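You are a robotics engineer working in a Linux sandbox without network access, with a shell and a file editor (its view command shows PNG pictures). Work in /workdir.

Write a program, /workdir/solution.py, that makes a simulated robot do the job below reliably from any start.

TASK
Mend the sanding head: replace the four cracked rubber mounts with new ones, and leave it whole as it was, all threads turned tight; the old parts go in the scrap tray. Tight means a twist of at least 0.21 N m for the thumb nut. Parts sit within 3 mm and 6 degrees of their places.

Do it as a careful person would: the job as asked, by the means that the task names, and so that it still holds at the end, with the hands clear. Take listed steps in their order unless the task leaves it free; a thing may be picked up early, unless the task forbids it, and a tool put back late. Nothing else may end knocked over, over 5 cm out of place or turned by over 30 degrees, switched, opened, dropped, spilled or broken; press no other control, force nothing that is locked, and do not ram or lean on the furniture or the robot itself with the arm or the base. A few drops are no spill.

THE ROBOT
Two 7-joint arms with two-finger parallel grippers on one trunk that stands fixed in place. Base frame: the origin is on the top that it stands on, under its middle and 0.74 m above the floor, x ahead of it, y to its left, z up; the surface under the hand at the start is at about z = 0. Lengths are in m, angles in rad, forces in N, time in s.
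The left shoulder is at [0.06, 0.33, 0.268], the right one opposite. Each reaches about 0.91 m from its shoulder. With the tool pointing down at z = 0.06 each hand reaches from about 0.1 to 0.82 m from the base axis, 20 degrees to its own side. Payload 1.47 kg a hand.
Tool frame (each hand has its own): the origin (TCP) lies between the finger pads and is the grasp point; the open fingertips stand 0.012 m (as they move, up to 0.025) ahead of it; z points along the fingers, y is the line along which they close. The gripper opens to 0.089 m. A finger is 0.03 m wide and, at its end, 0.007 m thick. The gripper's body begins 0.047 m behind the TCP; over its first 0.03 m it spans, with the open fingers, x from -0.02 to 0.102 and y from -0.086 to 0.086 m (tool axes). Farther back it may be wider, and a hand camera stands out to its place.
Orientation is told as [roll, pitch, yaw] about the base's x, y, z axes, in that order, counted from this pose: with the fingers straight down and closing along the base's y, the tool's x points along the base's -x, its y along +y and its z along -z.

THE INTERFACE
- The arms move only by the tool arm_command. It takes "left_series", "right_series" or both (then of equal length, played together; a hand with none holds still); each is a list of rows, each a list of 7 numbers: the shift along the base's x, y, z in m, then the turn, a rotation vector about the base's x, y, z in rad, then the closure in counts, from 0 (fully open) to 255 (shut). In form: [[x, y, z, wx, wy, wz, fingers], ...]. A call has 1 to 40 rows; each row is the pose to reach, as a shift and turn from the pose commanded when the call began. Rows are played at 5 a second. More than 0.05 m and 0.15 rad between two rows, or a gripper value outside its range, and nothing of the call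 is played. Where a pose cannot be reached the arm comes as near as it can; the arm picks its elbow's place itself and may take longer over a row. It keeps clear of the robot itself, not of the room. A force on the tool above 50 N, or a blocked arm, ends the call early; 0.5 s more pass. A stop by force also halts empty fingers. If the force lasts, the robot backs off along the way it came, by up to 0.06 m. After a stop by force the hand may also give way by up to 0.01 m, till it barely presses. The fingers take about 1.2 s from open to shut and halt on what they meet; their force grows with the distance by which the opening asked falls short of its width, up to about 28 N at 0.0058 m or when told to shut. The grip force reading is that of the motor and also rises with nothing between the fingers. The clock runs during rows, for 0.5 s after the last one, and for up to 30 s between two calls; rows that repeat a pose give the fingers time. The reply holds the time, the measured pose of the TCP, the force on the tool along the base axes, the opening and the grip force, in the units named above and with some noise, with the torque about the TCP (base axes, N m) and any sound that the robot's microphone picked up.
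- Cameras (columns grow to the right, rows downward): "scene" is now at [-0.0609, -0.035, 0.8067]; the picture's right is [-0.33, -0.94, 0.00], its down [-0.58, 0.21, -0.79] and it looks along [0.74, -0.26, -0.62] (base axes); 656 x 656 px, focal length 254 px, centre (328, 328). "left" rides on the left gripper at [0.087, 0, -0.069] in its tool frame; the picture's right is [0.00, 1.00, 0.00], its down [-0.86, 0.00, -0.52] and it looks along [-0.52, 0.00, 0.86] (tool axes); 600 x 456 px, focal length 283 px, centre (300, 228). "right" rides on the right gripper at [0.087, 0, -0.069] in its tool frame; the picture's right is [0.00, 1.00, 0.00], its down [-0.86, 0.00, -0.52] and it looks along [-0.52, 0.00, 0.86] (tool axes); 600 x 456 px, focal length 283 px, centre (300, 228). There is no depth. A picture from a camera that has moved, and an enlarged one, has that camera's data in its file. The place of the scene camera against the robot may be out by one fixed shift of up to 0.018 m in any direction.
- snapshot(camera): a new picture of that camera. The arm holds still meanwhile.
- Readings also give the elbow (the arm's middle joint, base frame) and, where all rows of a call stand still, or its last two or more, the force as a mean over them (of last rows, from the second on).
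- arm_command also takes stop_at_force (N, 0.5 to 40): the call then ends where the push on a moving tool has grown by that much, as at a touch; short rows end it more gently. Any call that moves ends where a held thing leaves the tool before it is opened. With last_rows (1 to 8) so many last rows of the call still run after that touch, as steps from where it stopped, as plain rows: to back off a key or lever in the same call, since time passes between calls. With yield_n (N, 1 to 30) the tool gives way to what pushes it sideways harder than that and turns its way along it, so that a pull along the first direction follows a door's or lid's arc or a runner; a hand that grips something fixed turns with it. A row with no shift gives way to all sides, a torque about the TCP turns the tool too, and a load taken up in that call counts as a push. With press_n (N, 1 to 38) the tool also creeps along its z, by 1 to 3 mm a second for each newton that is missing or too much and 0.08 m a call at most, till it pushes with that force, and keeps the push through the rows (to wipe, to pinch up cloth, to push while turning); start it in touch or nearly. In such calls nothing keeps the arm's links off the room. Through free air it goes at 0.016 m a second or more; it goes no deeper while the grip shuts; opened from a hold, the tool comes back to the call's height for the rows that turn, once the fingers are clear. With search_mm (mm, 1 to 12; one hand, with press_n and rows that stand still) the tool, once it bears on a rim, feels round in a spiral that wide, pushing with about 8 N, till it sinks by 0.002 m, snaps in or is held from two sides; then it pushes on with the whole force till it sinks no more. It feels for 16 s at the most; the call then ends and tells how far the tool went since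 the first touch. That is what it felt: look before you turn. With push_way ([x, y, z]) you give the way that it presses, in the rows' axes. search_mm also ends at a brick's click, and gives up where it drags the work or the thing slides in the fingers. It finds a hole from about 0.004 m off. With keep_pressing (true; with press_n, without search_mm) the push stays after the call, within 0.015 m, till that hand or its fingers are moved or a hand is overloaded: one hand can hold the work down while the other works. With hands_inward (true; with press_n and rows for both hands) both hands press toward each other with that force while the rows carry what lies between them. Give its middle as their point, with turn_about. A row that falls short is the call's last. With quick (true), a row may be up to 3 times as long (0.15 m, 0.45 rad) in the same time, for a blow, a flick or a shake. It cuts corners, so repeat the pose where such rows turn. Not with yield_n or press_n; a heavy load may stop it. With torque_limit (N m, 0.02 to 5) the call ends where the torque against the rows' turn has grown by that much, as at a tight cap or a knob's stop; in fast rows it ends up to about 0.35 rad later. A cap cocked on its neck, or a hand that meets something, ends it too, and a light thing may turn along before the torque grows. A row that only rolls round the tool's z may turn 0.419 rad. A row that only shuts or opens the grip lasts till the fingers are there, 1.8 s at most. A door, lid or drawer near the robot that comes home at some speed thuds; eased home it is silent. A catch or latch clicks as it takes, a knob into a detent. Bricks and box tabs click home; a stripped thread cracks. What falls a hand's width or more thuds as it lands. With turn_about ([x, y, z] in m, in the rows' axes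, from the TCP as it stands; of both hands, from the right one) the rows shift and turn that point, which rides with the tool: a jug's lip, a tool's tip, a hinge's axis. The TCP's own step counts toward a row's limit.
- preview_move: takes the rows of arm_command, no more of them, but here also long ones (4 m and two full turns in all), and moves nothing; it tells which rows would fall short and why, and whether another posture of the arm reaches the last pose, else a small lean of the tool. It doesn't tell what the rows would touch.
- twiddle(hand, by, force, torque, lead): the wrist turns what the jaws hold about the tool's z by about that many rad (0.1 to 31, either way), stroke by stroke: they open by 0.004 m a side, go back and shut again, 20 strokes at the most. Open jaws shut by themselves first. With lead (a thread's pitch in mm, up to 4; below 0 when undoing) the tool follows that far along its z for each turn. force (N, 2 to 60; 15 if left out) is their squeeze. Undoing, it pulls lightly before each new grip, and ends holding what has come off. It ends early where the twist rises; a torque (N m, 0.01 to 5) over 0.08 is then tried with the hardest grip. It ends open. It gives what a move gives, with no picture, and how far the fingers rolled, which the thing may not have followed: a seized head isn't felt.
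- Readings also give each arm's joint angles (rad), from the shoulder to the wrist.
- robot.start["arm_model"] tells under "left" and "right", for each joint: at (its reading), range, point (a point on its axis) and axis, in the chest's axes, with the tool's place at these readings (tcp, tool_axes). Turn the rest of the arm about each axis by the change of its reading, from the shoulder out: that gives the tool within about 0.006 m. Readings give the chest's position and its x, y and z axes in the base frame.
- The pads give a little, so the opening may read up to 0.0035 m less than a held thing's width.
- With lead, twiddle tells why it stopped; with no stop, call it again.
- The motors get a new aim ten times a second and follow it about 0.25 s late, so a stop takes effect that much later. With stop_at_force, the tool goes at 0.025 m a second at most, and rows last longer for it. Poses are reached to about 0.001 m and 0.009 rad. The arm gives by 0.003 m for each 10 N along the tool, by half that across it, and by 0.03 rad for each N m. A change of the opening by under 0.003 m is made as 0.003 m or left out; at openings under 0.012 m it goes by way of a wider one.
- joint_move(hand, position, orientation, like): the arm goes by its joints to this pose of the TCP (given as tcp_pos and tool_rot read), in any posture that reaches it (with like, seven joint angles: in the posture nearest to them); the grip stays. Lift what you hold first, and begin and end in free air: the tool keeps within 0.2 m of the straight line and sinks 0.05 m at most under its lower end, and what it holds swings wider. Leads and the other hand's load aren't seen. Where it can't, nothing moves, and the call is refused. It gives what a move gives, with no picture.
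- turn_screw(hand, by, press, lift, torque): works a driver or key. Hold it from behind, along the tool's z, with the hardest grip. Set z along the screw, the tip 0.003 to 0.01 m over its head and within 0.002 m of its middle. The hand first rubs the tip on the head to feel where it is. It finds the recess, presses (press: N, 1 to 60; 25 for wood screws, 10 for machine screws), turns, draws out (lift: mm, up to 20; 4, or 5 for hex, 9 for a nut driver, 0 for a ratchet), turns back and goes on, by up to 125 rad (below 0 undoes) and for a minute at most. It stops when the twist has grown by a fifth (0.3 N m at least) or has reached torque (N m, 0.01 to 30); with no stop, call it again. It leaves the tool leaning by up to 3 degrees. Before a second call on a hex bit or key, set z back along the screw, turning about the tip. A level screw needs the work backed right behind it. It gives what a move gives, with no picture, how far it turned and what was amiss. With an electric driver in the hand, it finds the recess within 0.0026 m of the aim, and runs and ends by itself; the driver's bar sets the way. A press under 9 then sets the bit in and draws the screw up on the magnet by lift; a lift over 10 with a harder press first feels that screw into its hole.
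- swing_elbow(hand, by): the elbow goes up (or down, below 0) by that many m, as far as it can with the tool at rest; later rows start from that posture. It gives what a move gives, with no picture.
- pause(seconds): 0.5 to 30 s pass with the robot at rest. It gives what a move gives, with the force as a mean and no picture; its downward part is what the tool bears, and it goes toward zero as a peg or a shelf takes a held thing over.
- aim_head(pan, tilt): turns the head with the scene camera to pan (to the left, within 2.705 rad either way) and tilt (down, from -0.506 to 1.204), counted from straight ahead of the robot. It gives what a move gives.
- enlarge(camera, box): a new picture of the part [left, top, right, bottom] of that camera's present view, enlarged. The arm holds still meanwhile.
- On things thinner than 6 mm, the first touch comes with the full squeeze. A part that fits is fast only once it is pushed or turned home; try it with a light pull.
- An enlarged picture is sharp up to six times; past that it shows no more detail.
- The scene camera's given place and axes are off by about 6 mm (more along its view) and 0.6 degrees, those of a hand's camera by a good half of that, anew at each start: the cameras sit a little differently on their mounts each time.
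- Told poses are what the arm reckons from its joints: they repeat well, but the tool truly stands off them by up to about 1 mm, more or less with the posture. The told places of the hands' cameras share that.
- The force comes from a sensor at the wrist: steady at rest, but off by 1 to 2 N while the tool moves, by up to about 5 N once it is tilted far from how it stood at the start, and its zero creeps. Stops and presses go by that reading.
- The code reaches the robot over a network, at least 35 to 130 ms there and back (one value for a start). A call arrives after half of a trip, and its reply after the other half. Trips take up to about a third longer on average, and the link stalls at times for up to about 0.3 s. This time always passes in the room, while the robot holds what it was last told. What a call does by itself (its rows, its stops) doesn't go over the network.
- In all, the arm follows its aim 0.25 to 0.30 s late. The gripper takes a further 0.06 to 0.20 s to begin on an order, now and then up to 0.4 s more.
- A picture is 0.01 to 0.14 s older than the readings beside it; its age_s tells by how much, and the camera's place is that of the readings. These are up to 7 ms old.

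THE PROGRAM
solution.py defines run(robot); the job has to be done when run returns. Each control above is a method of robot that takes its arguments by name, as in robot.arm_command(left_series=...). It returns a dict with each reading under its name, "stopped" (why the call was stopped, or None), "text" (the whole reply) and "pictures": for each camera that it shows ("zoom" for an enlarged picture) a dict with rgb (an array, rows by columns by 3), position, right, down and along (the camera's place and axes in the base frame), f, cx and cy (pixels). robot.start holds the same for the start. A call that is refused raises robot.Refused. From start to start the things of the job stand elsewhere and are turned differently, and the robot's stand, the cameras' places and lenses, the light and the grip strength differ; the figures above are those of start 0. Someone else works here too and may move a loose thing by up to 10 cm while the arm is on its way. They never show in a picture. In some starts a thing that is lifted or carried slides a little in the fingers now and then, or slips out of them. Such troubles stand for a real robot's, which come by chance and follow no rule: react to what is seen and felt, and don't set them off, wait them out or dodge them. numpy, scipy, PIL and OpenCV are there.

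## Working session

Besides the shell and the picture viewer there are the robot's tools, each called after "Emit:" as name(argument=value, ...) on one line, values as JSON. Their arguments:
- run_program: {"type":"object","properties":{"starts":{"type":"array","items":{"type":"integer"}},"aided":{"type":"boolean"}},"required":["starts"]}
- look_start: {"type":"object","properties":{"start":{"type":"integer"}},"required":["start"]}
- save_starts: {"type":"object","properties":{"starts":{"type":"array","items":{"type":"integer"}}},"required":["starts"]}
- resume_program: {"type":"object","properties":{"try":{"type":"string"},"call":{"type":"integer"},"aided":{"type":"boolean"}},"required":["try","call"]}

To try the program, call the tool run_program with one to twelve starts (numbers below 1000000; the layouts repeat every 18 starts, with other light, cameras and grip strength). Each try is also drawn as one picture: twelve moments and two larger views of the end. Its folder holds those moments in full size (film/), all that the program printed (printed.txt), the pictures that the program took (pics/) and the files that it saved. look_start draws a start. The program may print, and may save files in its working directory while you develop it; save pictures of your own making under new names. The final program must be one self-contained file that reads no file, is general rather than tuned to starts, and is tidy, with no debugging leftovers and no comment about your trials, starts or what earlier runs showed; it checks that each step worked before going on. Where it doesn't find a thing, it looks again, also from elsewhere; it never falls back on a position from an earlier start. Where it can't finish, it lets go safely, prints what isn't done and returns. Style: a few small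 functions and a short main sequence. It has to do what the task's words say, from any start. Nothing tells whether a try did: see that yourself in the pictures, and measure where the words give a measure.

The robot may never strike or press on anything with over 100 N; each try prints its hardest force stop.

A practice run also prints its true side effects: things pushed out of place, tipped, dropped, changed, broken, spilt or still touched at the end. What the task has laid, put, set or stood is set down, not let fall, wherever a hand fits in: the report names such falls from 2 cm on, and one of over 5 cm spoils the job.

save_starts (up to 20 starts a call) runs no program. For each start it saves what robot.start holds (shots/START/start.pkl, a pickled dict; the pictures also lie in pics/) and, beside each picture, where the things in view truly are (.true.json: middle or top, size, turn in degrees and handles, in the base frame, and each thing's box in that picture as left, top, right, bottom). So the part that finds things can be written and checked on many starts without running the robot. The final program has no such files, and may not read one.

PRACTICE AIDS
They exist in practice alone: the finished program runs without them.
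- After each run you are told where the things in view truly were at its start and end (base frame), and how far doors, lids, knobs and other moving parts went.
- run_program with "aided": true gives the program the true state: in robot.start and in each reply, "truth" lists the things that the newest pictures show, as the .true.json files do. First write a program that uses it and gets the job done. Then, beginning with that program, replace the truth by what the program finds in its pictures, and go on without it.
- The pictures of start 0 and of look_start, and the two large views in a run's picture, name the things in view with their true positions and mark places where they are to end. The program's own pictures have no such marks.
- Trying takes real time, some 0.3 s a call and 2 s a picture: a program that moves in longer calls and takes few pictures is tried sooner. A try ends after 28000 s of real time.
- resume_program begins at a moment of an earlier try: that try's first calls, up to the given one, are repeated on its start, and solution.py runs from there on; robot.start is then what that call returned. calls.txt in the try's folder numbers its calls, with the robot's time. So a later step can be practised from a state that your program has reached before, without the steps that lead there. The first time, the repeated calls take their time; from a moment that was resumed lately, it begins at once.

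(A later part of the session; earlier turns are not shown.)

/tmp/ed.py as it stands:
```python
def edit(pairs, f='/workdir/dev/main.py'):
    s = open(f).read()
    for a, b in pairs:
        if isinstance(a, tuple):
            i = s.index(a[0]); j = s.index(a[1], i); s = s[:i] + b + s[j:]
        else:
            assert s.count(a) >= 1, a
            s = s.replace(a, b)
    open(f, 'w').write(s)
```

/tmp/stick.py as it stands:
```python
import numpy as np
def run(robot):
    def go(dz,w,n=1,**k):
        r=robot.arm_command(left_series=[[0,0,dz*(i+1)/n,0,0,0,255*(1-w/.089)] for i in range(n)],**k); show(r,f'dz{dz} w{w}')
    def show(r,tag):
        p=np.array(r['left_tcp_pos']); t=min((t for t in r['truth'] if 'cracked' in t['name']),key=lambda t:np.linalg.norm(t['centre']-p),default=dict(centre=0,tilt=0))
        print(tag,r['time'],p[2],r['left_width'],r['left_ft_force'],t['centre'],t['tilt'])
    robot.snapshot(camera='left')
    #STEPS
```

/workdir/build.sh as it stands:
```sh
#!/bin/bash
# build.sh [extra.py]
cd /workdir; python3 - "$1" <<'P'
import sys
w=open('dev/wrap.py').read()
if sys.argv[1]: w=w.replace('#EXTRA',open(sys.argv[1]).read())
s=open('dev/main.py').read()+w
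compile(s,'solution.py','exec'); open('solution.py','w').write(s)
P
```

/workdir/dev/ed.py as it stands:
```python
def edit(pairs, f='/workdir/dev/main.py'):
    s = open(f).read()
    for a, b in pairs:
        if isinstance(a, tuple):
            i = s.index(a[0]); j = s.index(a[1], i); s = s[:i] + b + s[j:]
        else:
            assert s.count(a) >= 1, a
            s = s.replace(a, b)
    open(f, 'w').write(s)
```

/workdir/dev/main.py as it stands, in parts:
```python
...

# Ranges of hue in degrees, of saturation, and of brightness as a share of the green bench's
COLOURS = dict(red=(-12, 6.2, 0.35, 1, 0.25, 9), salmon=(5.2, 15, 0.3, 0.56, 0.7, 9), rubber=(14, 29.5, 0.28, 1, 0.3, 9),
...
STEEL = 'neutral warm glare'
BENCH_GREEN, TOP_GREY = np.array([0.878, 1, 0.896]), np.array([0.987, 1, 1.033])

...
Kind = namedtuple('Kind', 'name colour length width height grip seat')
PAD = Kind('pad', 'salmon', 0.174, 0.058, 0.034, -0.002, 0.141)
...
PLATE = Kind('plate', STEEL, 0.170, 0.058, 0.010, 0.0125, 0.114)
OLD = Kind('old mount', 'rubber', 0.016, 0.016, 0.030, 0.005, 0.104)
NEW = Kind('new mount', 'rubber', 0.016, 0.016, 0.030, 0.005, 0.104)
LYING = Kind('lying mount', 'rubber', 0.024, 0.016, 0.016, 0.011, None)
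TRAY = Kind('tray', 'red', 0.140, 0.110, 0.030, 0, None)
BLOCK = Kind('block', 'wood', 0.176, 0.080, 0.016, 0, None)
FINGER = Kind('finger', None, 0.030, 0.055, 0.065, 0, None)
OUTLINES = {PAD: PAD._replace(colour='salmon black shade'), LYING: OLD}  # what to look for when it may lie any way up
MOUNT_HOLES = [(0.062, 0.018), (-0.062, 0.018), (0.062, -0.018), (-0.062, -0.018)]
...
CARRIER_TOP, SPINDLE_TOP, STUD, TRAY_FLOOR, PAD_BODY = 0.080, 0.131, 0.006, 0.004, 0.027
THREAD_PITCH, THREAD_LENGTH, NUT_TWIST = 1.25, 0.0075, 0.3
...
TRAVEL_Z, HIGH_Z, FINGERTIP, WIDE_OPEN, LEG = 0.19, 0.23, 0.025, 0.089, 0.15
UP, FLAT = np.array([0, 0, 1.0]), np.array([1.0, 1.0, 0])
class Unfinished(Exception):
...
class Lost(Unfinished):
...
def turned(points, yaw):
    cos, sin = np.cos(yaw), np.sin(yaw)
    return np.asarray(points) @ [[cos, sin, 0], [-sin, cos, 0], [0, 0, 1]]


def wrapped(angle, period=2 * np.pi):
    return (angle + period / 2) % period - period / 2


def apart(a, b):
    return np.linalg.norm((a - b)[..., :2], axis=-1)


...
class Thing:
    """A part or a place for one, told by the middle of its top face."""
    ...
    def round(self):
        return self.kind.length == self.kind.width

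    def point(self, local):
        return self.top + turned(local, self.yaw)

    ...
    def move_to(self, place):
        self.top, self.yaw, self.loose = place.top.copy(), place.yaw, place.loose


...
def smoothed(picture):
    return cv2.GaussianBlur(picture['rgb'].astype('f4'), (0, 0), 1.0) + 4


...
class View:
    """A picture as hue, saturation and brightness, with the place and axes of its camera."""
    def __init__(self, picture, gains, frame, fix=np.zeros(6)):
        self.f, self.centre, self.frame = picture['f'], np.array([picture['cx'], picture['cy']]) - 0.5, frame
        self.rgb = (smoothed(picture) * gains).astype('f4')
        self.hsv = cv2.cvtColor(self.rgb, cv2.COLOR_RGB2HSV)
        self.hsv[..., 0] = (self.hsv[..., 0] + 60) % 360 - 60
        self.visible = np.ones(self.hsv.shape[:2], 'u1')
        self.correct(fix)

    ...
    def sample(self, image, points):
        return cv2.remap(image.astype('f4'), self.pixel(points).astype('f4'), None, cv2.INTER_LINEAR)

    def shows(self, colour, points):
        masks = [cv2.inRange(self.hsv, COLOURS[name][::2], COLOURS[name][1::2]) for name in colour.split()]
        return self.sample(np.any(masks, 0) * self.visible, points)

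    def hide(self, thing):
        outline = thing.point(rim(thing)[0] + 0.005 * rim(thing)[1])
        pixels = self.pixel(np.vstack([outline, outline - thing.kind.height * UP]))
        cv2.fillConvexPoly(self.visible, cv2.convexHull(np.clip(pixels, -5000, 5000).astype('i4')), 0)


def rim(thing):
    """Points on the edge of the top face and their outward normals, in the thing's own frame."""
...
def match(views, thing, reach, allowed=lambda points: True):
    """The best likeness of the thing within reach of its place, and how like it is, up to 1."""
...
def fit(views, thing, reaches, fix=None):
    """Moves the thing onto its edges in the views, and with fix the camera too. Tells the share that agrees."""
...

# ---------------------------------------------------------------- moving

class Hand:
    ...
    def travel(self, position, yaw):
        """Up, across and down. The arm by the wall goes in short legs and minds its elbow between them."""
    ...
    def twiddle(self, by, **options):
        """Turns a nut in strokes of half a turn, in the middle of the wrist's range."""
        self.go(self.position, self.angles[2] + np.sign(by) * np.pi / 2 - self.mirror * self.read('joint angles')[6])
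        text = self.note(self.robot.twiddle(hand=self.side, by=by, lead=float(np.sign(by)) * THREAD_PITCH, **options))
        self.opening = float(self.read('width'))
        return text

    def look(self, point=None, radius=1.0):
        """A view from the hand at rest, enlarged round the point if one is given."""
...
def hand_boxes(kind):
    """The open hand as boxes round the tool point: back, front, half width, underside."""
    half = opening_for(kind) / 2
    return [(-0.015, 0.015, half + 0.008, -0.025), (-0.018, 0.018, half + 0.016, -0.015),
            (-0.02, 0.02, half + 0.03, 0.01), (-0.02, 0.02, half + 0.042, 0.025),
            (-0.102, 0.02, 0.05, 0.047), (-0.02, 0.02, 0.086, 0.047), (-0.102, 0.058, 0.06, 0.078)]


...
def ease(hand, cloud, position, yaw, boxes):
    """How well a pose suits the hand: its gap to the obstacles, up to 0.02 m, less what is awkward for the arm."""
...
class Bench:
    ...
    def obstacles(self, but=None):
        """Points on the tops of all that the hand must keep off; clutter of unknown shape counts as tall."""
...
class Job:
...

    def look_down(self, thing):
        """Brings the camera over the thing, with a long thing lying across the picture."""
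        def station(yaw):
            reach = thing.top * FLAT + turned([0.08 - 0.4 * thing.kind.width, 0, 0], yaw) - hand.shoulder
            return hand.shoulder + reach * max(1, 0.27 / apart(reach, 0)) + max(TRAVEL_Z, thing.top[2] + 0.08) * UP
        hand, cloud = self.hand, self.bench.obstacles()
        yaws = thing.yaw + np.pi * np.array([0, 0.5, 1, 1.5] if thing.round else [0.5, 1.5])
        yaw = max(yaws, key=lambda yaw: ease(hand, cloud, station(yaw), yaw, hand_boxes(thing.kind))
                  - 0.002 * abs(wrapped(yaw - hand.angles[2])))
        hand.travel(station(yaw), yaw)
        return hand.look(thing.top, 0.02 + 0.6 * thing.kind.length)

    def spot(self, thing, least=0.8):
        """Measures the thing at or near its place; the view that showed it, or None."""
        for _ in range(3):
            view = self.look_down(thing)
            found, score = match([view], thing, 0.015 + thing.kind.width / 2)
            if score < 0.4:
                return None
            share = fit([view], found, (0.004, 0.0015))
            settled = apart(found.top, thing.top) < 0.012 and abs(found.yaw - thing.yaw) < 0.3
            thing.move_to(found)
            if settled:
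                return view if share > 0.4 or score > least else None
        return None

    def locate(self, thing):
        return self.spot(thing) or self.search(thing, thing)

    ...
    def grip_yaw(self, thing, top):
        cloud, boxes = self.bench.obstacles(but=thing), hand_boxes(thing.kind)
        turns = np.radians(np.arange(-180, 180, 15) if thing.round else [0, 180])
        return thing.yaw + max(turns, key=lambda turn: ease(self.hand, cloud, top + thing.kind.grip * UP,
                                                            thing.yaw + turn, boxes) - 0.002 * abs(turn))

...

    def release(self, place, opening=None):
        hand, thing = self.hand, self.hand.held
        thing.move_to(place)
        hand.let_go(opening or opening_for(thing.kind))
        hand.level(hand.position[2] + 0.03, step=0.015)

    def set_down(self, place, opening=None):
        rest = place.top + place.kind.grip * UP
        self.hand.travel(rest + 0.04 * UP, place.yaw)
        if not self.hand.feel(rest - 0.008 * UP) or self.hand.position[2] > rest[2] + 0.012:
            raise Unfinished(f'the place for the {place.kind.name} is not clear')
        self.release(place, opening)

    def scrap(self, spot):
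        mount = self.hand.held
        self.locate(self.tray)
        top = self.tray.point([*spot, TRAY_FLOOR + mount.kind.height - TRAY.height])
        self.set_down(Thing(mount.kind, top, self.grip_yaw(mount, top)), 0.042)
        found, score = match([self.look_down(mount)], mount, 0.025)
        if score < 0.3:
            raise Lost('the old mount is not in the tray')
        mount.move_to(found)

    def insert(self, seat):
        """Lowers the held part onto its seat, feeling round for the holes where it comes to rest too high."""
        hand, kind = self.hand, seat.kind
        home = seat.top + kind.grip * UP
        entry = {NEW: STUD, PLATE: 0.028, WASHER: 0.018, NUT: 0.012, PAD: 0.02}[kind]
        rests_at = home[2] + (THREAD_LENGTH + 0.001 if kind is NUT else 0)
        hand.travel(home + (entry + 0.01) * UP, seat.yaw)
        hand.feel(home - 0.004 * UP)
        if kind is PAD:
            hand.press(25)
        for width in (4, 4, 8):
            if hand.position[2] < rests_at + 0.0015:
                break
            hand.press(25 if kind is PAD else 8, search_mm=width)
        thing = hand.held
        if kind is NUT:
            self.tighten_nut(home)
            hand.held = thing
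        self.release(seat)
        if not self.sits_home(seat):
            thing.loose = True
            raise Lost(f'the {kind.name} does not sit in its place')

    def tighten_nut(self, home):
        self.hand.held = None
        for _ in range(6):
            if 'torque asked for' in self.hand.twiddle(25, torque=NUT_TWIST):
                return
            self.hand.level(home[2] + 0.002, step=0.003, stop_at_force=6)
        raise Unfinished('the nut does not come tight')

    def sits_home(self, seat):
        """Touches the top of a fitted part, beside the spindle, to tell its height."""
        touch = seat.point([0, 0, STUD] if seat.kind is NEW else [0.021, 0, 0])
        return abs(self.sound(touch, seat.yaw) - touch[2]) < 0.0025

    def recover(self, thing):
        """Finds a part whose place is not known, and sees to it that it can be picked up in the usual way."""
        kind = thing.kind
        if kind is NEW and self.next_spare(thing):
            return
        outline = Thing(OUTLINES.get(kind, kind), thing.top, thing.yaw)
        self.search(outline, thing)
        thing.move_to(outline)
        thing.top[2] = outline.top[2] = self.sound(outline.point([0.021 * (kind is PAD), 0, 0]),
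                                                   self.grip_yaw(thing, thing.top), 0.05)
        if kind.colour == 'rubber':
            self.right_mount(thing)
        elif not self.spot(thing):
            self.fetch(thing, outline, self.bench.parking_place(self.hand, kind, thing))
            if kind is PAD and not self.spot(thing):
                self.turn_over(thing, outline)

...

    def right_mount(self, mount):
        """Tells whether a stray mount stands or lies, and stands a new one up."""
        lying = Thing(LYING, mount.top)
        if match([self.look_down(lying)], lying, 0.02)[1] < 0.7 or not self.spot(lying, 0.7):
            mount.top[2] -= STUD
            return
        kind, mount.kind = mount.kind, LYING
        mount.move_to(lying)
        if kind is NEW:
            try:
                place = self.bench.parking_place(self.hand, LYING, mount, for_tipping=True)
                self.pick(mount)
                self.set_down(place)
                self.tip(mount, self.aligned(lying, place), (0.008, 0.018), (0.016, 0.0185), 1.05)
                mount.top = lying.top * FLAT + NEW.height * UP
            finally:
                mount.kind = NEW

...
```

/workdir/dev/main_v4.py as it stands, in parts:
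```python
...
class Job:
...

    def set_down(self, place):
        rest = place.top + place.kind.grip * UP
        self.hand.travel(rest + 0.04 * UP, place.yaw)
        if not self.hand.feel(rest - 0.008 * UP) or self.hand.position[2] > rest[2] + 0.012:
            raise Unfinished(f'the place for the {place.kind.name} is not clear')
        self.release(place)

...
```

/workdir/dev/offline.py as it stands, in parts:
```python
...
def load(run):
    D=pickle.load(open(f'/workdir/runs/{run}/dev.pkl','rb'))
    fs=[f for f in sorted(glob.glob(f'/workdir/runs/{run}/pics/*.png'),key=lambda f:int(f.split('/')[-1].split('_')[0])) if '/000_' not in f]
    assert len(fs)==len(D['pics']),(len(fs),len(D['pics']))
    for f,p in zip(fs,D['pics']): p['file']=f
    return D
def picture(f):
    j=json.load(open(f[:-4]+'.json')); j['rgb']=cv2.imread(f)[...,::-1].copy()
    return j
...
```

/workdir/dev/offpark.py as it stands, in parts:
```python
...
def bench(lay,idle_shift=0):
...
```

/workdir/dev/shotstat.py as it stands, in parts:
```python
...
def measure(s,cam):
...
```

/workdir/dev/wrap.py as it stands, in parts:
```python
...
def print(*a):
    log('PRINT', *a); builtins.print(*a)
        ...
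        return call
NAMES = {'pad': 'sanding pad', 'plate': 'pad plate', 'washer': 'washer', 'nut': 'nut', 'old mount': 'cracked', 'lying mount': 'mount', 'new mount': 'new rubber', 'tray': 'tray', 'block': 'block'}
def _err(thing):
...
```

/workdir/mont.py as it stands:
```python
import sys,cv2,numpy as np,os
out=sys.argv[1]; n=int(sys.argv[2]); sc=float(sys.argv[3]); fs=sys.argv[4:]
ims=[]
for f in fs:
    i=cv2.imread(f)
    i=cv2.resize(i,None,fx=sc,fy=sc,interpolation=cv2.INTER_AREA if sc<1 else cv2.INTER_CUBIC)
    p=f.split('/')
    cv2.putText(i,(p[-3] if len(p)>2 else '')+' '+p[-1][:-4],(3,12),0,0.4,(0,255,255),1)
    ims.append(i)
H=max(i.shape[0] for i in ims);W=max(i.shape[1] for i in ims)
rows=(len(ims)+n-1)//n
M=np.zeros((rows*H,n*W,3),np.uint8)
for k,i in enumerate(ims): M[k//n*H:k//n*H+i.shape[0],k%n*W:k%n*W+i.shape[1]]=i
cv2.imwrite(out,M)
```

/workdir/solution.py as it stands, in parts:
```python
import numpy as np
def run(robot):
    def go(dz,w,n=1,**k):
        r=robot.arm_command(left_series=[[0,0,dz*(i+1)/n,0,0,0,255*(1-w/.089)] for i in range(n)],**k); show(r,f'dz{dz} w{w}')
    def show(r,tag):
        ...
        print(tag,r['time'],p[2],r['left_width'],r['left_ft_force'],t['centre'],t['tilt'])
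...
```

Emit:
resume_program(try="025_start56", call=158, aided=true)

```text
start 56: the program ran to its end; ended at 414 s after 13 calls; force stops 0; side effects: none; picture: runs/032_start56/film.png
truly, at the start (base frame, m): new rubber mount middle [0.54, 0.275, 0.028], turned 61.0 degrees; new rubber mount middle [0.501, 0.297, 0.028], turned 61.0 degrees; new rubber mount middle [0.462, 0.319, 0.028], turned 61.0 degrees; new rubber mount middle [0.422, 0.341, 0.028], turned 61.0 degrees; pad plate middle [0.484, 0.435, 0.109], turned 45.0 degrees; sanding pad middle [0.484, 0.435, 0.124], turned 45.0 degrees; scrap tray top [0.588, 0.56, 0.004], turned -82.0 degrees; spares block middle [0.472, 0.291, 0.008], turned 61.0 degrees; leaflet middle [0.287, 0.706, 0.133], turned 38.0 degrees; scrap tray middle [0.588, 0.56, 0.015], turned -82.0 degrees
truly, at the end (base frame, m): new rubber mount middle [0.54, 0.275, 0.028], turned 61.0 degrees; pad plate middle [0.676, 0.421, 0.005], turned 45.0 degrees; thumb nut middle [0.506, 0.654, 0.006], turned -13.0 degrees; sanding pad middle [0.358, 0.145, 0.017], turned -45.0 degrees; cracked rubber mount middle [0.428, 0.404, 0.092], turned 45.0 degrees; cracked rubber mount middle [0.566, 0.533, 0.012], turned -104.0 degrees; scrap tray top [0.588, 0.56, 0.004], turned -82.0 degrees; scrap tray middle [0.588, 0.56, 0.015], turned -82.0 degrees; panel rack middle [0.7, 0.679, 0.012], turned 45.0 degrees; walnut panel middle [0.647, 0.732, 0.047], turned 45.0 degrees; spares block middle [0.472, 0.291, 0.008], turned 61.0 degrees; leaflet middle [0.287, 0.706, 0.133], turned 38.0 degrees
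dz0 w0.042 400.8 0.0387 0.0415 [-0.3, 0.5, -0.3] [0.548, 0.539, 0.023] 4
dz0.012 w0.042 401.6 0.0506 0.0415 [-0.2, 0.4, -0.2] [0.547, 0.538, 0.035] 4
pause 403.2 0.0506 0.0415 [-0.1, 0.3, -0.2] [0.548, 0.538, 0.034] 9
pause 404.7 0.0506 0.0415 [-0.2, 0.4, -0.1] [0.566, 0.533, 0.012] 90
pause 406.3 0.0506 0.0415 [-0.2, 0.4, 0.0] [0.566, 0.533, 0.012] 90
pause 407.8 0.0506 0.0415 [-0.1, 0.5, -0.3] [0.566, 0.533, 0.012] 90
pause 409.3 0.0506 0.0415 [-0.2, 0.3, -0.1] [0.566, 0.533, 0.012] 90
pause 410.9 0.0506 0.0415 [-0.4, 0.3, -0.1] [0.566, 0.533, 0.012] 90
pause 412.4 0.0506 0.0415 [-0.3, 0.4, 0.0] [0.566, 0.533, 0.012] 90
pause 414.0 0.0506 0.0415 [-0.2, 0.2, -0.1] [0.566, 0.533, 0.012] 90
```

```bash
cd /workdir; sed 's/#STEPS/go(0,.03); [show(robot.pause(seconds=.5),"pause") for i in range(5)]; go(.03,.03,2); go(0,.03)/' /tmp/stick.py > solution.py; python3 mont.py /tmp/m.png 2 1 runs/032_start56/pics/*zoom.png
```

```text
(no output)
```

Emit:
resume_program(try="025_start56", call=158, aided=true)

```text
start 56: the program ran to its end; ended at 408 s after 9 calls; force stops 0; side effects: none; picture: runs/033_start56/film.png
truly, at the start (base frame, m): new rubber mount middle [0.54, 0.275, 0.028], turned 61.0 degrees; new rubber mount middle [0.501, 0.297, 0.028], turned 61.0 degrees; new rubber mount middle [0.462, 0.319, 0.028], turned 61.0 degrees; new rubber mount middle [0.422, 0.341, 0.028], turned 61.0 degrees; pad plate middle [0.484, 0.435, 0.109], turned 45.0 degrees; sanding pad middle [0.484, 0.435, 0.124], turned 45.0 degrees; scrap tray top [0.588, 0.56, 0.004], turned -82.0 degrees; spares block middle [0.472, 0.291, 0.008], turned 61.0 degrees; leaflet middle [0.287, 0.706, 0.133], turned 38.0 degrees; scrap tray middle [0.588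, 0.56, 0.015], turned -82.0 degrees
truly, at the end (base frame, m): new rubber mount middle [0.54, 0.275, 0.028], turned 61.0 degrees; pad plate middle [0.676, 0.421, 0.005], turned 45.0 degrees; thumb nut middle [0.506, 0.654, 0.006], turned -13.0 degrees; sanding pad middle [0.358, 0.145, 0.017], turned -45.0 degrees; cracked rubber mount middle [0.428, 0.404, 0.092], turned 45.0 degrees; cracked rubber mount middle [0.573, 0.534, 0.012], turned 77.0 degrees; scrap tray top [0.588, 0.56, 0.004], turned -82.0 degrees; scrap tray middle [0.588, 0.56, 0.015], turned -82.0 degrees; panel rack middle [0.7, 0.679, 0.012], turned 45.0 degrees; walnut panel middle [0.647, 0.732, 0.047], turned 45.0 degrees; spares block middle [0.472, 0.291, 0.008], turned 61.0 degrees; leaflet middle [0.287, 0.706, 0.133], turned 38.0 degrees
dz0 w0.03 400.6 0.0389 0.0291 [0.3, 0.2, 0.3] [0.553, 0.537, 0.022] 3
pause 401.6 0.039 0.0291 [-0.1, 0.1, 0.4] [0.553, 0.537, 0.022] 3
pause 402.6 0.039 0.0295 [0.0, 0.3, 0.4] [0.553, 0.537, 0.022] 3
pause 403.7 0.039 0.0295 [-0.2, 0.4, 0.5] [0.553, 0.537, 0.022] 3
pause 404.7 0.039 0.0295 [-0.1, 0.4, 0.5] [0.553, 0.537, 0.022] 3
pause 405.8 0.039 0.0295 [-0.3, 0.4, 0.5] [0.553, 0.537, 0.022] 3
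dz0.03 w0.03 406.8 0.0685 0.0295 [-0.2, 0.2, -0.3] [0.573, 0.534, 0.012] 90
dz0 w0.03 407.6 0.0684 0.0295 [-0.4, 0.4, -0.3] [0.573, 0.534, 0.012] 90
```

View /tmp/m.png

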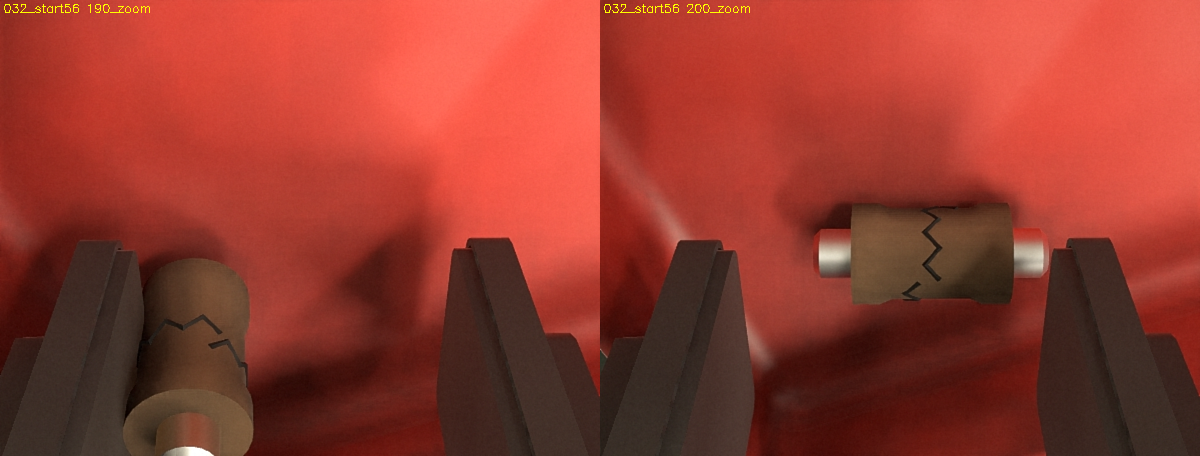

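```bash
cd /workdir; sed 's/#STEPS/go(0,.042); go(-.006,.042,2); go(.036,.042,3); go(.12,.042,4); go(0,.042)/' /tmp/stick.py > solution.py
```

```text
(no output)
```

Emit:
resume_program(try="025_start56", call=158, aided=true)

```text
start 56: the program ran to its end; ended at 405 s after 6 calls; force stops 0; side effects: none; picture: runs/034_start56/film.png
truly, at the start (base frame, m): new rubber mount middle [0.54, 0.275, 0.028], turned 61.0 degrees; new rubber mount middle [0.501, 0.297, 0.028], turned 61.0 degrees; new rubber mount middle [0.462, 0.319, 0.028], turned 61.0 degrees; new rubber mount middle [0.422, 0.341, 0.028], turned 61.0 degrees; pad plate middle [0.484, 0.435, 0.109], turned 45.0 degrees; sanding pad middle [0.484, 0.435, 0.124], turned 45.0 degrees; scrap tray top [0.588, 0.56, 0.004], turned -82.0 degrees; spares block middle [0.472, 0.291, 0.008], turned 61.0 degrees; leaflet middle [0.287, 0.706, 0.133], turned 38.0 degrees; scrap tray middle [0.588, 0.56, 0.015], turned -82.0 degrees
truly, at the end (base frame, m): new rubber mount middle [0.54, 0.275, 0.028], turned 61.0 degrees; pad plate middle [0.676, 0.421, 0.005], turned 45.0 degrees; thumb nut middle [0.506, 0.654, 0.006], turned -13.0 degrees; sanding pad middle [0.358, 0.145, 0.017], turned -45.0 degrees; cracked rubber mount middle [0.428, 0.404, 0.092], turned 45.0 degrees; cracked rubber mount middle [0.567, 0.535, 0.012], turned 76.0 degrees; scrap tray top [0.588, 0.56, 0.004], turned -82.0 degrees; scrap tray middle [0.588, 0.56, 0.015], turned -82.0 degrees; walnut panel middle [0.718, 0.661, 0.047], turned 45.0 degrees; walnut panel middle [0.682, 0.697, 0.047], turned 45.0 degrees; walnut panel middle [0.753, 0.626, 0.047], turned 45.0 degrees; walnut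 panel middle [0.647, 0.732, 0.047], turned 45.0 degrees; panel rack middle [0.7, 0.679, 0.012], turned 45.0 degrees; cross bar middle [0.805, 0.588, 0.015], turned 45.0 degrees; spares block middle [0.472, 0.291, 0.008], turned 61.0 degrees; leaflet middle [0.287, 0.706, 0.133], turned 38.0 degrees
dz0 w0.042 400.8 0.0387 0.0415 [-0.3, 0.5, -0.1] [0.548, 0.539, 0.023] 4
dz-0.006 w0.042 401.8 0.0371 0.0425 [-3.4, -1.2, 7.8] [0.547, 0.539, 0.022] 1
dz0.036 w0.042 402.9 0.0688 0.0415 [-0.2, 0.5, -0.3] [0.567, 0.535, 0.012] 90
dz0.12 w0.042 404.3 0.1889 0.0415 [-0.2, 0.4, -0.2] [0.567, 0.535, 0.012] 90
dz0 w0.042 405.1 0.1891 0.0415 [-0.3, 0.5, -0.2] [0.567, 0.535, 0.012] 90
```

```bash
cd /workdir; cat > solution.py <<'P'
import numpy as np
def run(robot):
    S={}
    def go(d,w,n=1,**k):
        r=robot.arm_command(left_series=[[*(np.array(d)*(i+1)/n),0,0,0,255*(1-w/.089)] for i in range(n)],**k)
        p=np.array(r['left_tcp_pos']); t=min((t for t in r['truth'] if 'cracked' in t['name']),key=lambda t:np.linalg.norm(t['centre']-p))
        S.update(p=p,c=np.array(t['centre']),t=t['tilt'],off=round(1e3*np.linalg.norm((t['centre']-p)[:2])))
    robot.snapshot(camera='left')
    go([0,0,0],.026); go([0,0,0],0)
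    for g in (.005,.004,.003,.002,.006,.007,.009,.005):
        out=[]
        for k in range(6):
            go([0,0,0],.026); out.append(S['off'])
            if S['t']>45: print('fell',g,out); return
            go([0,0,.034+g+(k%3-1)*.0003-S['p'][2]],.026); go([0,0,0],0)
            go([0,0,.01],0); go([0,0,-.018],0,6,stop_at_force=4)
            out.append('z%.1f'%(1e3*(S['p'][2]-.034)))
        print(g,*out)
P
```

```text
(no output)
```

Emit:
resume_program(try="025_start56", call=158, aided=true)

```text
start 56: the program ran to its end; ended at 678 s after 243 calls; force stops 0; side effects: mount old3 is still touched; picture: runs/035_start56/film.png
truly, at the start (base frame, m): new rubber mount middle [0.54, 0.275, 0.028], turned 61.0 degrees; new rubber mount middle [0.501, 0.297, 0.028], turned 61.0 degrees; new rubber mount middle [0.462, 0.319, 0.028], turned 61.0 degrees; new rubber mount middle [0.422, 0.341, 0.028], turned 61.0 degrees; pad plate middle [0.484, 0.435, 0.109], turned 45.0 degrees; sanding pad middle [0.484, 0.435, 0.124], turned 45.0 degrees; scrap tray top [0.588, 0.56, 0.004], turned -82.0 degrees; spares block middle [0.472, 0.291, 0.008], turned 61.0 degrees; leaflet middle [0.287, 0.706, 0.133], turned 38.0 degrees; scrap tray middle [0.588, 0.56, 0.015], turned -82.0 degrees
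truly, at the end (base frame, m): new rubber mount middle [0.54, 0.275, 0.028], turned 61.0 degrees; pad plate middle [0.676, 0.421, 0.005], turned 45.0 degrees; thumb nut middle [0.506, 0.654, 0.006], turned -13.0 degrees; sanding pad middle [0.358, 0.145, 0.017], turned -45.0 degrees; cracked rubber mount middle [0.428, 0.404, 0.092], turned 45.0 degrees; cracked rubber mount middle [0.56, 0.536, 0.022], turned 161.0 degrees; scrap tray top [0.589, 0.56, 0.004], turned -82.0 degrees; scrap tray middle [0.589, 0.56, 0.015], turned -82.0 degrees; panel rack middle [0.7, 0.679, 0.012], turned 45.0 degrees; walnut panel middle [0.647, 0.732, 0.047], turned 45.0 degrees; spares block middle [0.472, 0.291, 0.008], turned 61.0 degrees; leaflet middle [0.287, 0.706, 0.133], turned 38.0 degrees
0.005 1 z5.4 1 z5.3 0 z5.1 0 z5.1 0 z4.9 0 z4.9
0.004 6 z3.0 1 z4.1 0 z3.9 0 z3.8 1 z3.8 0 z4.9
0.003 1 z2.7 1 z2.7 1 z2.6 1 z2.4 1 z3.5 2 z3.4
0.002 2 z1.0 2 z2.2 2 z1.9 1 z1.6 1 z1.6 1 z2.7
0.006 2 z5.7 2 z5.7 1 z6.6 1 z5.4 1 z6.3 1 z6.2
0.007 1 z7.2 1 z7.2 1 z7.1 1 z6.9 1 z6.8 1 z7.6
0.009 1 z8.5 1 z9.6 1 z9.4 1 z8.2 1 z9.1 0 z9.0
0.005 1 z4.9 1 z4.5 1 z5.5 2 z4.9 1 z5.1 1 z4.7
```

```bash
cd /workdir; cat > dev/collect.py <<'P'
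"""collects the close looks of all aided runs: /tmp/looks.pkl"""
import sys,os; sys.path.insert(0,'/workdir/dev')
from offline import *
NAMES={'pad':'sanding pad','plate':'pad plate','washer':'washer','nut':'thumb nut','old':'cracked','new':'new rubber','tray':'tray','block':'block'}
KIND=dict(pad='PAD',plate='PLATE',washer='WASHER',nut='NUT',old='OLD',new='NEW',tray='TRAY',block='BLOCK')
HALF=dict(pad=.017,plate=.005,washer=.003,nut=.006,old=.012,new=.012,tray=.015,block=.008)
out=[]
for d in sorted(glob.glob('/workdir/runs/0*/dev.pkl')):
    run=d.split('/')[-2]
    if int(run[:3])<17: continue
    try: D=load(run)
    except Exception: continue
    if D.get('head') is None or 'camera' not in D: continue
    P={p['n']:p for p in D['pics']}; n=0
    for l in open(f'/workdir/runs/{run}/log.txt'):
        m=re.match(r'  (\d+) ',l)
        if m: n=int(m.group(1)); continue
        w=l.split()
        if w and (w[0] in('spot','NOSPOT') or w[0]=='scrapped') and n in P and P[n]['truth']:
            k='old' if w[0]=='scrapped' else w[1]
            if k not in NAMES: continue
            p=P[n]; j=json.load(open(p['file'][:-4]+'.json'))
            fr=Rotation.from_euler('xyz',p['arm']['tool_rot']).apply(D['camera']); fr[0]+=p['arm']['tcp_pos']
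            T=[t for t in p['truth'] if NAMES[k] in t['name'] and 'centre' in t and 'walnut' not in t['name']]
            if not T: continue
            def off(t):
                r=fr[1:]@(np.array(t['centre'])-fr[0]); return np.hypot(*(r[:2]/r[2]*j['f']+[j['cx'],j['cy']]-[300,228]))
            t=min(T,key=off)
            if t['tilt']>5 or off(t)>200: continue
            out.append(dict(run=run,n=n,kind=KIND[k],file=p['file'],frame=fr,fix=D['fix'],gains=D['gains'],top=np.array(t['centre'])+[0,0,HALF[k]],yaw=np.radians(t['yaw']),size=t['size'],ok=w[0]!='NOSPOT'))
pickle.dump(out,open('/tmp/looks.pkl','wb'))
import collections; print(len(out),collections.Counter(o['kind'] for o in out),len({o['run'][4:] for o in out}))
P
python3 dev/collect.py; cat > dev/t_col.py <<'P'
import sys; sys.path.insert(0,'/workdir/dev')
from offline import *
import collections
L=pickle.load(open('/tmp/looks.pkl','rb')); seen=collections.Counter(); S=collections.defaultdict(list)
for o in L:
    key=o['run'][4:],o['kind']; seen[key]+=1
    if seen[key]>2: continue
    pic=picture(o['file']); kind=getattr(M,o['kind']); yaw=o['yaw']+(np.pi/2 if o['size'][1]>o['size'][0]+.005 else 0)
    th=M.Thing(kind,o['top'],yaw)
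    v=M.View(pic,o['gains'],o['frame'],o['fix'])
    def add(name,pts):
        h=v.sample(v.hsv,pts[None])[0]; raw=v.sample(pic['rgb'],pts[None])[0]; ok=raw.sum(1)>0
        S[name].append((o['run'],*np.median(h[ok],0),np.median(raw[ok].max(1))))
    ring=M.rim(th)[0]
    if o['kind'] in('OLD','NEW'): add(o['kind'],th.point(ring*.75)); add('stud'+o['kind'],th.point(ring*.2+[0,0,.006]))
    else: add(o['kind'],th.point(ring*.7))
for k,r in S.items():
    A=np.array([x[1:] for x in r]); print(k,len(A))
    for i,n in enumerate(('h','s','v','rawmax')): print('   ',n,np.percentile(A[:,i],[0,3,25,50,75,97,100]).round(2),r[A[:,i].argmin()][0],r[A[:,i].argmax()][0])
P
python3 dev/t_col.py
```

```text
881 Counter({'BLOCK': 230, 'TRAY': 217, 'NEW': 157, 'PAD': 118, 'NUT': 46, 'PLATE': 43, 'WASHER': 40, 'OLD': 30}) 42
TRAY 79
    h [2.91 2.96 3.09 3.17 3.3  3.61 4.01] 020_start27 017_start26
    s [0.56 0.57 0.63 0.65 0.65 0.66 0.67] 017_start35 020_start44
    v [1.3  1.33 1.49 1.58 1.72 1.88 1.92] 020_start44 025_start58
    rawmax [130.86 136.57 148.14 160.2  172.65 194.1  234.35] 020_start44 025_start57
BLOCK 79
    h [36.13 36.57 37.04 37.28 37.56 38.82 48.58] 017_start19 025_start57
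    s [0.35 0.4  0.41 0.42 0.43 0.43 0.43] 025_start57 023_start11
    v [1.57 1.6  1.74 1.88 2.03 2.32 2.45] 018_start37 020_start43
    rawmax [157.91 160.51 174.11 190.34 210.73 240.1  254.42] 018_start23 025_start57
NEW 64
    h [23.2  23.41 23.89 24.29 24.79 26.25 30.41] 017_start24 025_start57
    s [0.73 0.75 0.77 0.78 0.79 0.8  0.8 ] 025_start57 025_start59
    v [1.5  1.75 1.99 2.12 2.25 2.41 2.44] 020_start34 021_start33
    rawmax [179.49 183.63 200.68 215.47 233.4  253.42 254.73] 020_start44 025_start57
studNEW 64
    h [ 40.72  49.21  81.16 134.92 166.83 222.01 232.26] 017_start24 017_start20
    s [0.   0.   0.01 0.01 0.01 0.02 0.03] 017_start25 017_start19
    v [1.26 1.4  1.6  1.73 1.84 2.06 2.18] 020_start34 021_start43
    rawmax [140.38 143.9  161.5  173.23 189.17 221.54 242.51] 020_start44 025_start57
PLATE 37
    h [ 50.06  72.35 137.39 182.33 194.23 217.58 220.58] 017_start19 017_start25
    s [0.01 0.01 0.01 0.02 0.02 0.08 0.13] 017_start24 017_start25
    v [1.52 1.59 1.84 1.99 2.16 2.3  2.41] 021_start34 017_start25
    rawmax [159.57 160.72 184.28 204.92 223.84 251.05 254.1 ] 021_start31 017_start25
WASHER 36
    h [ 33.8   48.28  86.16 130.19 156.23 196.14 211.1 ] 018_start20 017_start20
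    s [0.   0.   0.01 0.01 0.01 0.02 0.02] 017_start24 017_start26
    v [1.44 1.51 1.68 1.82 1.96 2.2  2.25] 018_start37 021_start43
    rawmax [158.04 162.13 168.96 185.52 199.88 227.77 244.49] 025_start62 020_start34
NUT 37
    h [41.21 41.47 41.82 42.38 42.86 43.33 43.38] 018_start32 018_start36
    s [0.73 0.73 0.74 0.75 0.75 0.76 0.76] 020_start29 017_start26
    v [1.16 1.2  1.41 1.59 1.7  1.93 2.11] 017_start26 018_start22
    rawmax [111.81 116.32 141.93 158.97 176.24 207.12 212.5 ] 025_start62 020_start34
PAD 52
    h [8.37 8.41 8.59 8.83 9.03 9.38 9.66] 017_start24 017_start26
    s [0.44 0.44 0.45 0.46 0.46 0.46 0.47] 025_start54 024_start12
    v [1.32 1.44 1.57 1.67 1.82 2.07 2.1 ] 020_start34 021_start43
    rawmax [139.62 140.5  159.16 170.37 183.97 213.37 219.17] 021_start31 017_start25
OLD 16
    h [26.51 26.67 26.92 27.02 27.13 27.29 27.31] 025_start60 025_start59
    s [0.4  0.41 0.42 0.42 0.42 0.43 0.43] 025_start56 025_start59
    v [1.02 1.04 1.13 1.17 1.23 1.35 1.38] 025_start60 025_start58
    rawmax [ 96.38  99.   108.87 117.13 136.6  167.35 173.7 ] 025_start59 025_start57
studOLD 16
    h [ 33.22  52.09  92.84 166.55 188.27 202.41 207.06] 025_start60 025_start57
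    s [0.01 0.01 0.01 0.01 0.01 0.03 0.03] 025_start62 025_start57
    v [1.65 1.68 1.78 1.83 1.93 2.14 2.2 ] 025_start60 025_start58
    rawmax [154.98 161.74 179.85 191.1  213.5  254.58 255.  ] 025_start59 025_start57
```

```bash
cd /workdir; cat > /tmp/e.py <<'P'
import sys; sys.path.insert(0,'/workdir/dev')
from ed import edit
edit([(('# Ranges of hue','BENCH_GREEN, TOP_GREY'),'''# Ranges of hue in degrees, of saturation, and of brightness as a share of the green bench's (3 where overexposed)
COLOURS = dict(
    red=(-12, 6.2, 0.35, 1, 0.25, 9), salmon=(5.2, 15, 0.3, 0.56, 0.7, 9), rubber=(14, 29.5, 0.28, 1, 0.3, 9),
    orange=(14, 52, 0.58, 1, 3, 9), wood=(29.5, 52, 0.25, 0.58, 0.6, 9), straw=(29.5, 110, 0.2, 0.58, 3, 9),
    brass=(35, 64, 0.58, 1, 0.4, 9), green=(90, 165, 0.07, 0.3, 0.35, 2.5), slate=(175, 290, 0, 0.2, 0.65, 9),
    neutral=(-60, 300, 0, 0.024, 0.9, 9), warm=(-60, 185, 0, 0.07, 0.9, 9), glare=(-60, 300, 0, 0.24, 1.95, 9),
    pale=(-60, 300, 0, 0.2, 0.9, 9), black=(-60, 300, 0, 0.06, 0, 0.72), shade=(-60, 85, 0, 0.16, 0, 0.45))
STEEL, RUBBER = 'neutral warm glare', 'rubber orange'
'''),
("OLD = Kind('old mount', 'rubber', 0.016, 0.016, 0.030, 0.005, 0.104)","OLD = Kind('old mount', RUBBER, 0.016, 0.016, 0.030, 0.009, 0.104)"),
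("'new mount', 'rubber'","'new mount', RUBBER"),
("LYING = Kind('lying mount', 'rubber', 0.024, 0.016, 0.016, 0.011, None)","""LYING = Kind('lying mount', RUBBER, 0.024, 0.016, 0.016, 0.011, None)
STUD_END = Kind('stud', 'pale', 0.008, 0.008, 0.006, 0, None)"""),
("'block', 'wood'","'block', 'wood straw'"),
("OUTLINES = {PAD: PAD._replace(colour='salmon black shade'), LYING: OLD}  # what to look for when it may lie any way up",
"""# What to look for when a part may lie any way up
OUTLINES = dict.fromkeys((OLD, NEW, LYING), OLD._replace(name='mount')) | {PAD: PAD._replace(colour='salmon black shade')}"""),
("""        self.visible = np.ones""","""        self.hsv[smoothed(picture).max(-1) > 250, 2] = 3
        self.visible = np.ones"""),
("""# ---------------------------------------------------------------- moving
""",'''def measure(view, thing):
    """The thing as a close view shows it, its likeness, and the share of its edges that agree.
    A standing mount is told by the bright end of its stud, with rubber all round it."""
    def in_rubber(points):
        return np.mean([view.shows(RUBBER, points + step - STUD * UP) for step in 0.8 * rim(thing)[0][::4]], 0) > 0.5

    reach = 0.015 + thing.kind.width / 2
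    if thing.kind in (OLD, NEW):
        found, score = match([view], Thing(STUD_END, thing.top + 0.7 * STUD * UP, thing.yaw), reach, in_rubber)
    else:
        found, score = match([view], thing, reach)
    share = fit([view], found, (0.002 + found.kind.width / 10, 0.0025, 0.0015))
    return Thing(thing.kind, [*found.top[:2], thing.top[2]], found.yaw), score, share


# ---------------------------------------------------------------- moving
'''),
(('    def look_down','    def locate'),'''    def look_down(self, thing):
        """Brings the camera straight over the thing, with a long thing lying across the picture."""
        def station(yaw):
            return thing.top * FLAT + turned([0.08 - 0.4 * thing.kind.width, 0, 0], yaw) + height * UP
        hand, cloud, height = self.hand, self.bench.obstacles(), max(TRAVEL_Z, thing.top[2] + 0.08)
        yaws = thing.yaw + np.pi * (np.arange(0, 2, 0.25) if thing.round else np.array([0.5, 1.5]))
        yaw = max(yaws, key=lambda yaw: ease(hand, cloud, station(yaw), yaw, hand_boxes(thing.kind))
                  - 0.002 * abs(wrapped(yaw - hand.angles[2])))
        reach = station(yaw) * FLAT - hand.shoulder
        hand.travel(hand.shoulder + reach * max(1, 0.27 / apart(reach, 0)) + height * UP, yaw)
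        return hand.look(thing.top, 0.02 + 0.6 * thing.kind.length)

    def spot(self, thing, least=0.8):
        """Measures the thing at or near its place; the view that showed it, or None."""
        for _ in range(3):
            view = self.look_down(thing)
            found, score, share = measure(view, thing)
            if score < 0.4:
                return None
            settled = apart(found.top, thing.top) < 0.012 and abs(found.yaw - thing.yaw) < 0.3
            thing.move_to(found)
            if settled:
                return view if share > 0.4 or score > least else None
        return None

'''),
(("        self.set_down(Thing(mount.kind, top","    def insert"),'''        self.set_down(Thing(mount.kind, top, self.grip_yaw(mount, top)))
        if not self.spot(mount):
            raise Lost('the old mount is not where it was set down')

'''),
("def release(self, place, opening=None):","def release(self, place, opening=None):"),
("def set_down(self, place, opening=None):","def set_down(self, place):"),
("""is not clear')
        self.release(place, opening)""","""is not clear')
        self.release(place)"""),
(("    def tighten_nut","    def sits_home"),'''    def tighten_nut(self, home):
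        """Works in single strokes, since a wrist at the end of its range drives the elbow aside."""
        self.hand.held = None
        for _ in range(24):
            if 'torque asked for' in self.hand.twiddle(3, torque=NUT_TWIST):
                return
            self.hand.go(home + 0.002 * UP, step=0.003, stop_at_force=6)
        raise Unfinished('the nut does not come tight')

'''),
("""        if kind.colour == 'rubber':
            self.right_mount(thing)""","""        if kind.colour == RUBBER:
            self.right_mount(thing)"""),
(("    def right_mount","        if kind is NEW:\n            try"),'''    def right_mount(self, mount):
        """Tells whether a stray mount stands or lies, and stands a new one up."""
        kind, lying = NEW if mount.kind is NEW else OLD, Thing(LYING, mount.top)
        mount.kind, mount.top = kind, mount.top - STUD * UP
        if self.spot(mount):
            return
        if not self.spot(lying, 0.6):
            raise Lost(f'the {kind.name} cannot be made out')
        mount.kind = LYING
        mount.move_to(lying)
'''),
('''        """Turns a nut in strokes of half a turn, in the middle of the wrist's range."""''','''        """Turns a nut, with the first stroke in the middle of the wrist's range."""'''),
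])
P
python3 /tmp/e.py; cat > dev/t_spot.py <<'P'
import sys; sys.path.insert(0,'/workdir/dev')
from offline import *
import collections
from multiprocessing import Pool
L=pickle.load(open('/tmp/looks.pkl','rb')); seen=collections.Counter(); J=[]
only=sys.argv[1].split(',') if len(sys.argv)>1 else None
for o in L[::-1]:
    key=o['run'][4:],o['kind']; seen[key]+=1
    if (seen[key]<=(1 if o['kind'] not in('NEW','OLD') else 3) or (not o['ok'] and o['run'][:3]=='025')) and (not only or o['kind'] in only): J.append(o)
def one(o):
    pic=picture(o['file']); kind=getattr(M,o['kind']); yaw=o['yaw']+(np.pi/2 if o['size'][1]>o['size'][0]+.005 else 0); out=[]
    rng=np.random.default_rng(o['n'])
    for name,target in (('as is',None),('bright',135),('blown',150)):
        # exposure that brings the bench to the target level, with a random cast
        g=np.ones(3) if target is None else target*o['gains'][1]*np.exp(rng.normal(0,[.06,0,.06]))
        p=dict(pic,rgb=np.clip(pic['rgb']*g,0,255).astype('u1'))
        v=M.View(p,o['gains']/g,o['frame'],o['fix'])
        f,s,sh=M.measure(v,M.Thing(kind,o['top']+[*rng.uniform(-.005,.005,2),0],yaw))
        out.append((o['kind'],name,o['run'],o['n'],s,sh,1e3*M.apart(f.top,o['top'])))
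    return out
R=[r for o in Pool(2).map(one,J) for r in o]
for k in dict.fromkeys(r[:2] for r in sorted(R)):
    Q=[r for r in R if r[:2]==k]; A=np.array([r[4:] for r in Q])
    bad=[(r[2][2:],r[3],*np.round(r[4:],1).tolist()) for r in Q if r[4]<.4 or (r[5]<=.4 and r[4]<=.8) or r[6]>3]
    print(*k,len(A),'score',np.percentile(A[:,0],[0,10,50]),'share',np.percentile(A[:,1],[0,10,50]),'err',np.percentile(A[:,2],[50,90,100]),len(bad),bad[:4])
P
time python3 dev/t_spot.py
```

```text
BLOCK as is 47 score [0.74 0.81 0.86] share [0.4  0.67 0.91] err [0.81 1.45 2.71] 0 []
BLOCK blown 47 score [0.18 0.52 0.73] share [0.01 0.45 0.67] err [ 0.89  1.82 16.81] 4 [('5_start58', 336, 0.5, 0.2, 16.8), ('1_start43', 310, 0.2, 0.1, 9.9), ('0_start29', 235, 0.6, 0.2, 3.1), ('8_start22', 252, 0.6, 0.0, 4.0)]
BLOCK bright 47 score [0.45 0.79 0.85] share [0.49 0.62 0.8 ] err [0.71 1.59 2.26] 0 []
NEW as is 101 score [0.84 0.86 0.89] share [0.96 1.   1.  ] err [0.76 1.31 1.74] 0 []
NEW blown 101 score [0.43 0.86 0.89] share [0. 1. 1.] err [0.76 1.31 1.76] 1 [('5_start59', 225, 0.4, 0.0, 0.4)]
NEW bright 101 score [0.48 0.86 0.9 ] share [0. 1. 1.] err [0.76 1.31 1.76] 1 [('1_start21', 353, 0.5, 0.0, 0.6)]
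NUT as is 30 score [0.79 0.8  0.82] share [1. 1. 1.] err [0.86 1.61 2.57] 0 []
NUT blown 30 score [0.59 0.78 0.82] share [0.58 1.   1.  ] err [0.84 1.61 2.58] 0 []
NUT bright 30 score [0.77 0.78 0.81] share [1. 1. 1.] err [0.85 1.61 2.58] 0 []
OLD as is 23 score [0.83 0.84 0.87] share [0.92 1.   1.  ] err [0.88 2.19 2.86] 0 []
OLD blown 23 score [0.34 0.48 0.85] share [0.02 0.45 1.  ] err [0.88 2.22 2.86] 3 [('5_start59', 171, 0.4, 0.3, 1.3), ('5_start58', 213, 0.4, 0.0, 0.5), ('5_start58', 193, 0.3, 0.3, 1.3)]
OLD bright 23 score [0.79 0.83 0.86] share [0.94 1.   1.  ] err [0.88 2.2  2.86] 0 []
PAD as is 37 score [0.88 0.88 0.9 ] share [0.95 0.99 1.  ] err [0.72 1.11 2.02] 0 []
PAD blown 37 score [0.35 0.88 0.91] share [0.2  0.99 1.  ] err [0.76 1.21 2.02] 1 [('2_start3', 114, 0.3, 0.2, 1.1)]
PAD bright 37 score [0.87 0.88 0.9 ] share [0.94 0.99 1.  ] err [0.74 1.21 2.01] 0 []
PLATE as is 30 score [0.8  0.84 0.86] share [0.43 0.62 0.92] err [0.93 1.79 2.79] 0 []
PLATE blown 30 score [0.79 0.84 0.87] share [0.34 0.72 0.89] err [0.94 1.53 2.74] 0 []
PLATE bright 30 score [0.68 0.83 0.86] share [0.57 0.69 0.86] err [0.89 1.69 2.6 ] 0 []
TRAY as is 42 score [0.81 0.84 0.87] share [0.98 0.99 1.  ] err [0.74 1.33 1.78] 0 []
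TRAY blown 42 score [0.8  0.83 0.86] share [0.4  0.76 0.98] err [0.81 1.33 2.18] 0 []
TRAY bright 42 score [0.83 0.83 0.87] share [0.81 0.97 1.  ] err [0.74 1.29 1.8 ] 0 []
WASHER as is 30 score [0.67 0.69 0.71] share [0.98 1.   1.  ] err [0.73 1.64 2.39] 0 []
WASHER blown 30 score [0.43 0.66 0.71] share [0.5  0.99 1.  ] err [0.77 1.61 2.4 ] 0 []
WASHER bright 30 score [0.64 0.69 0.71] share [0.75 1.   1.  ] err [0.72 1.66 2.39] 0 []
real	0m26.138s
user	0m49.775s
sys	0m1.410s
```

```bash
cd /workdir; cat > dev/t_spares.py <<'P'
import sys; sys.path.insert(0,'/workdir/dev')
from offline import *
L=pickle.load(open('/tmp/looks.pkl','rb')); seen=set(); R=[]
for o in L:
    if o['kind']!='BLOCK' or o['run'][4:] in seen: continue
    seen.add(o['run'][4:]); pic=picture(o['file']); rng=np.random.default_rng(o['n'])
    b=M.Thing(M.BLOCK,o['top'],o['yaw']+(np.pi/2 if o['size'][1]>o['size'][0] else 0))
    for target in (None,135):
        g=np.ones(3) if target is None else target*o['gains'][1]*np.exp(rng.normal(0,[.06,0,.06]))
        v=M.View(dict(pic,rgb=np.clip(pic['rgb']*g,0,255).astype('u1')),o['gains']/g,o['frame'],o['fix']); S=[]
        for _ in range(5):
            m,s=M.match([v],M.Thing(M.NEW,b.top+.024*M.UP,b.yaw),.1,b.covers); v.hide(m); S.append(s)
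        R.append(S)
R=np.array(R)
for k in (0,1): print(np.percentile(R[k::2],[0,10,50,100],axis=0))
P
python3 dev/t_spares.py; sed -i "s/^_hook(Job, 'scrap', after.*$//" dev/wrap.py; sed -i "s/'lying mount': 'mount', /'lying mount': 'mount', 'mount': 'mount', /" dev/wrap.py; ./build.sh
```

```text
[[0.63 0.58 0.48 0.45 0.07]
 [0.64 0.6  0.52 0.49 0.08]
 [0.66 0.63 0.57 0.53 0.12]
 [0.75 0.73 0.65 0.64 0.31]]
[[0.64 0.58 0.48 0.45 0.04]
 [0.64 0.61 0.52 0.49 0.07]
 [0.67 0.64 0.6  0.54 0.1 ]
 [0.8  0.75 0.64 0.64 0.23]]
```

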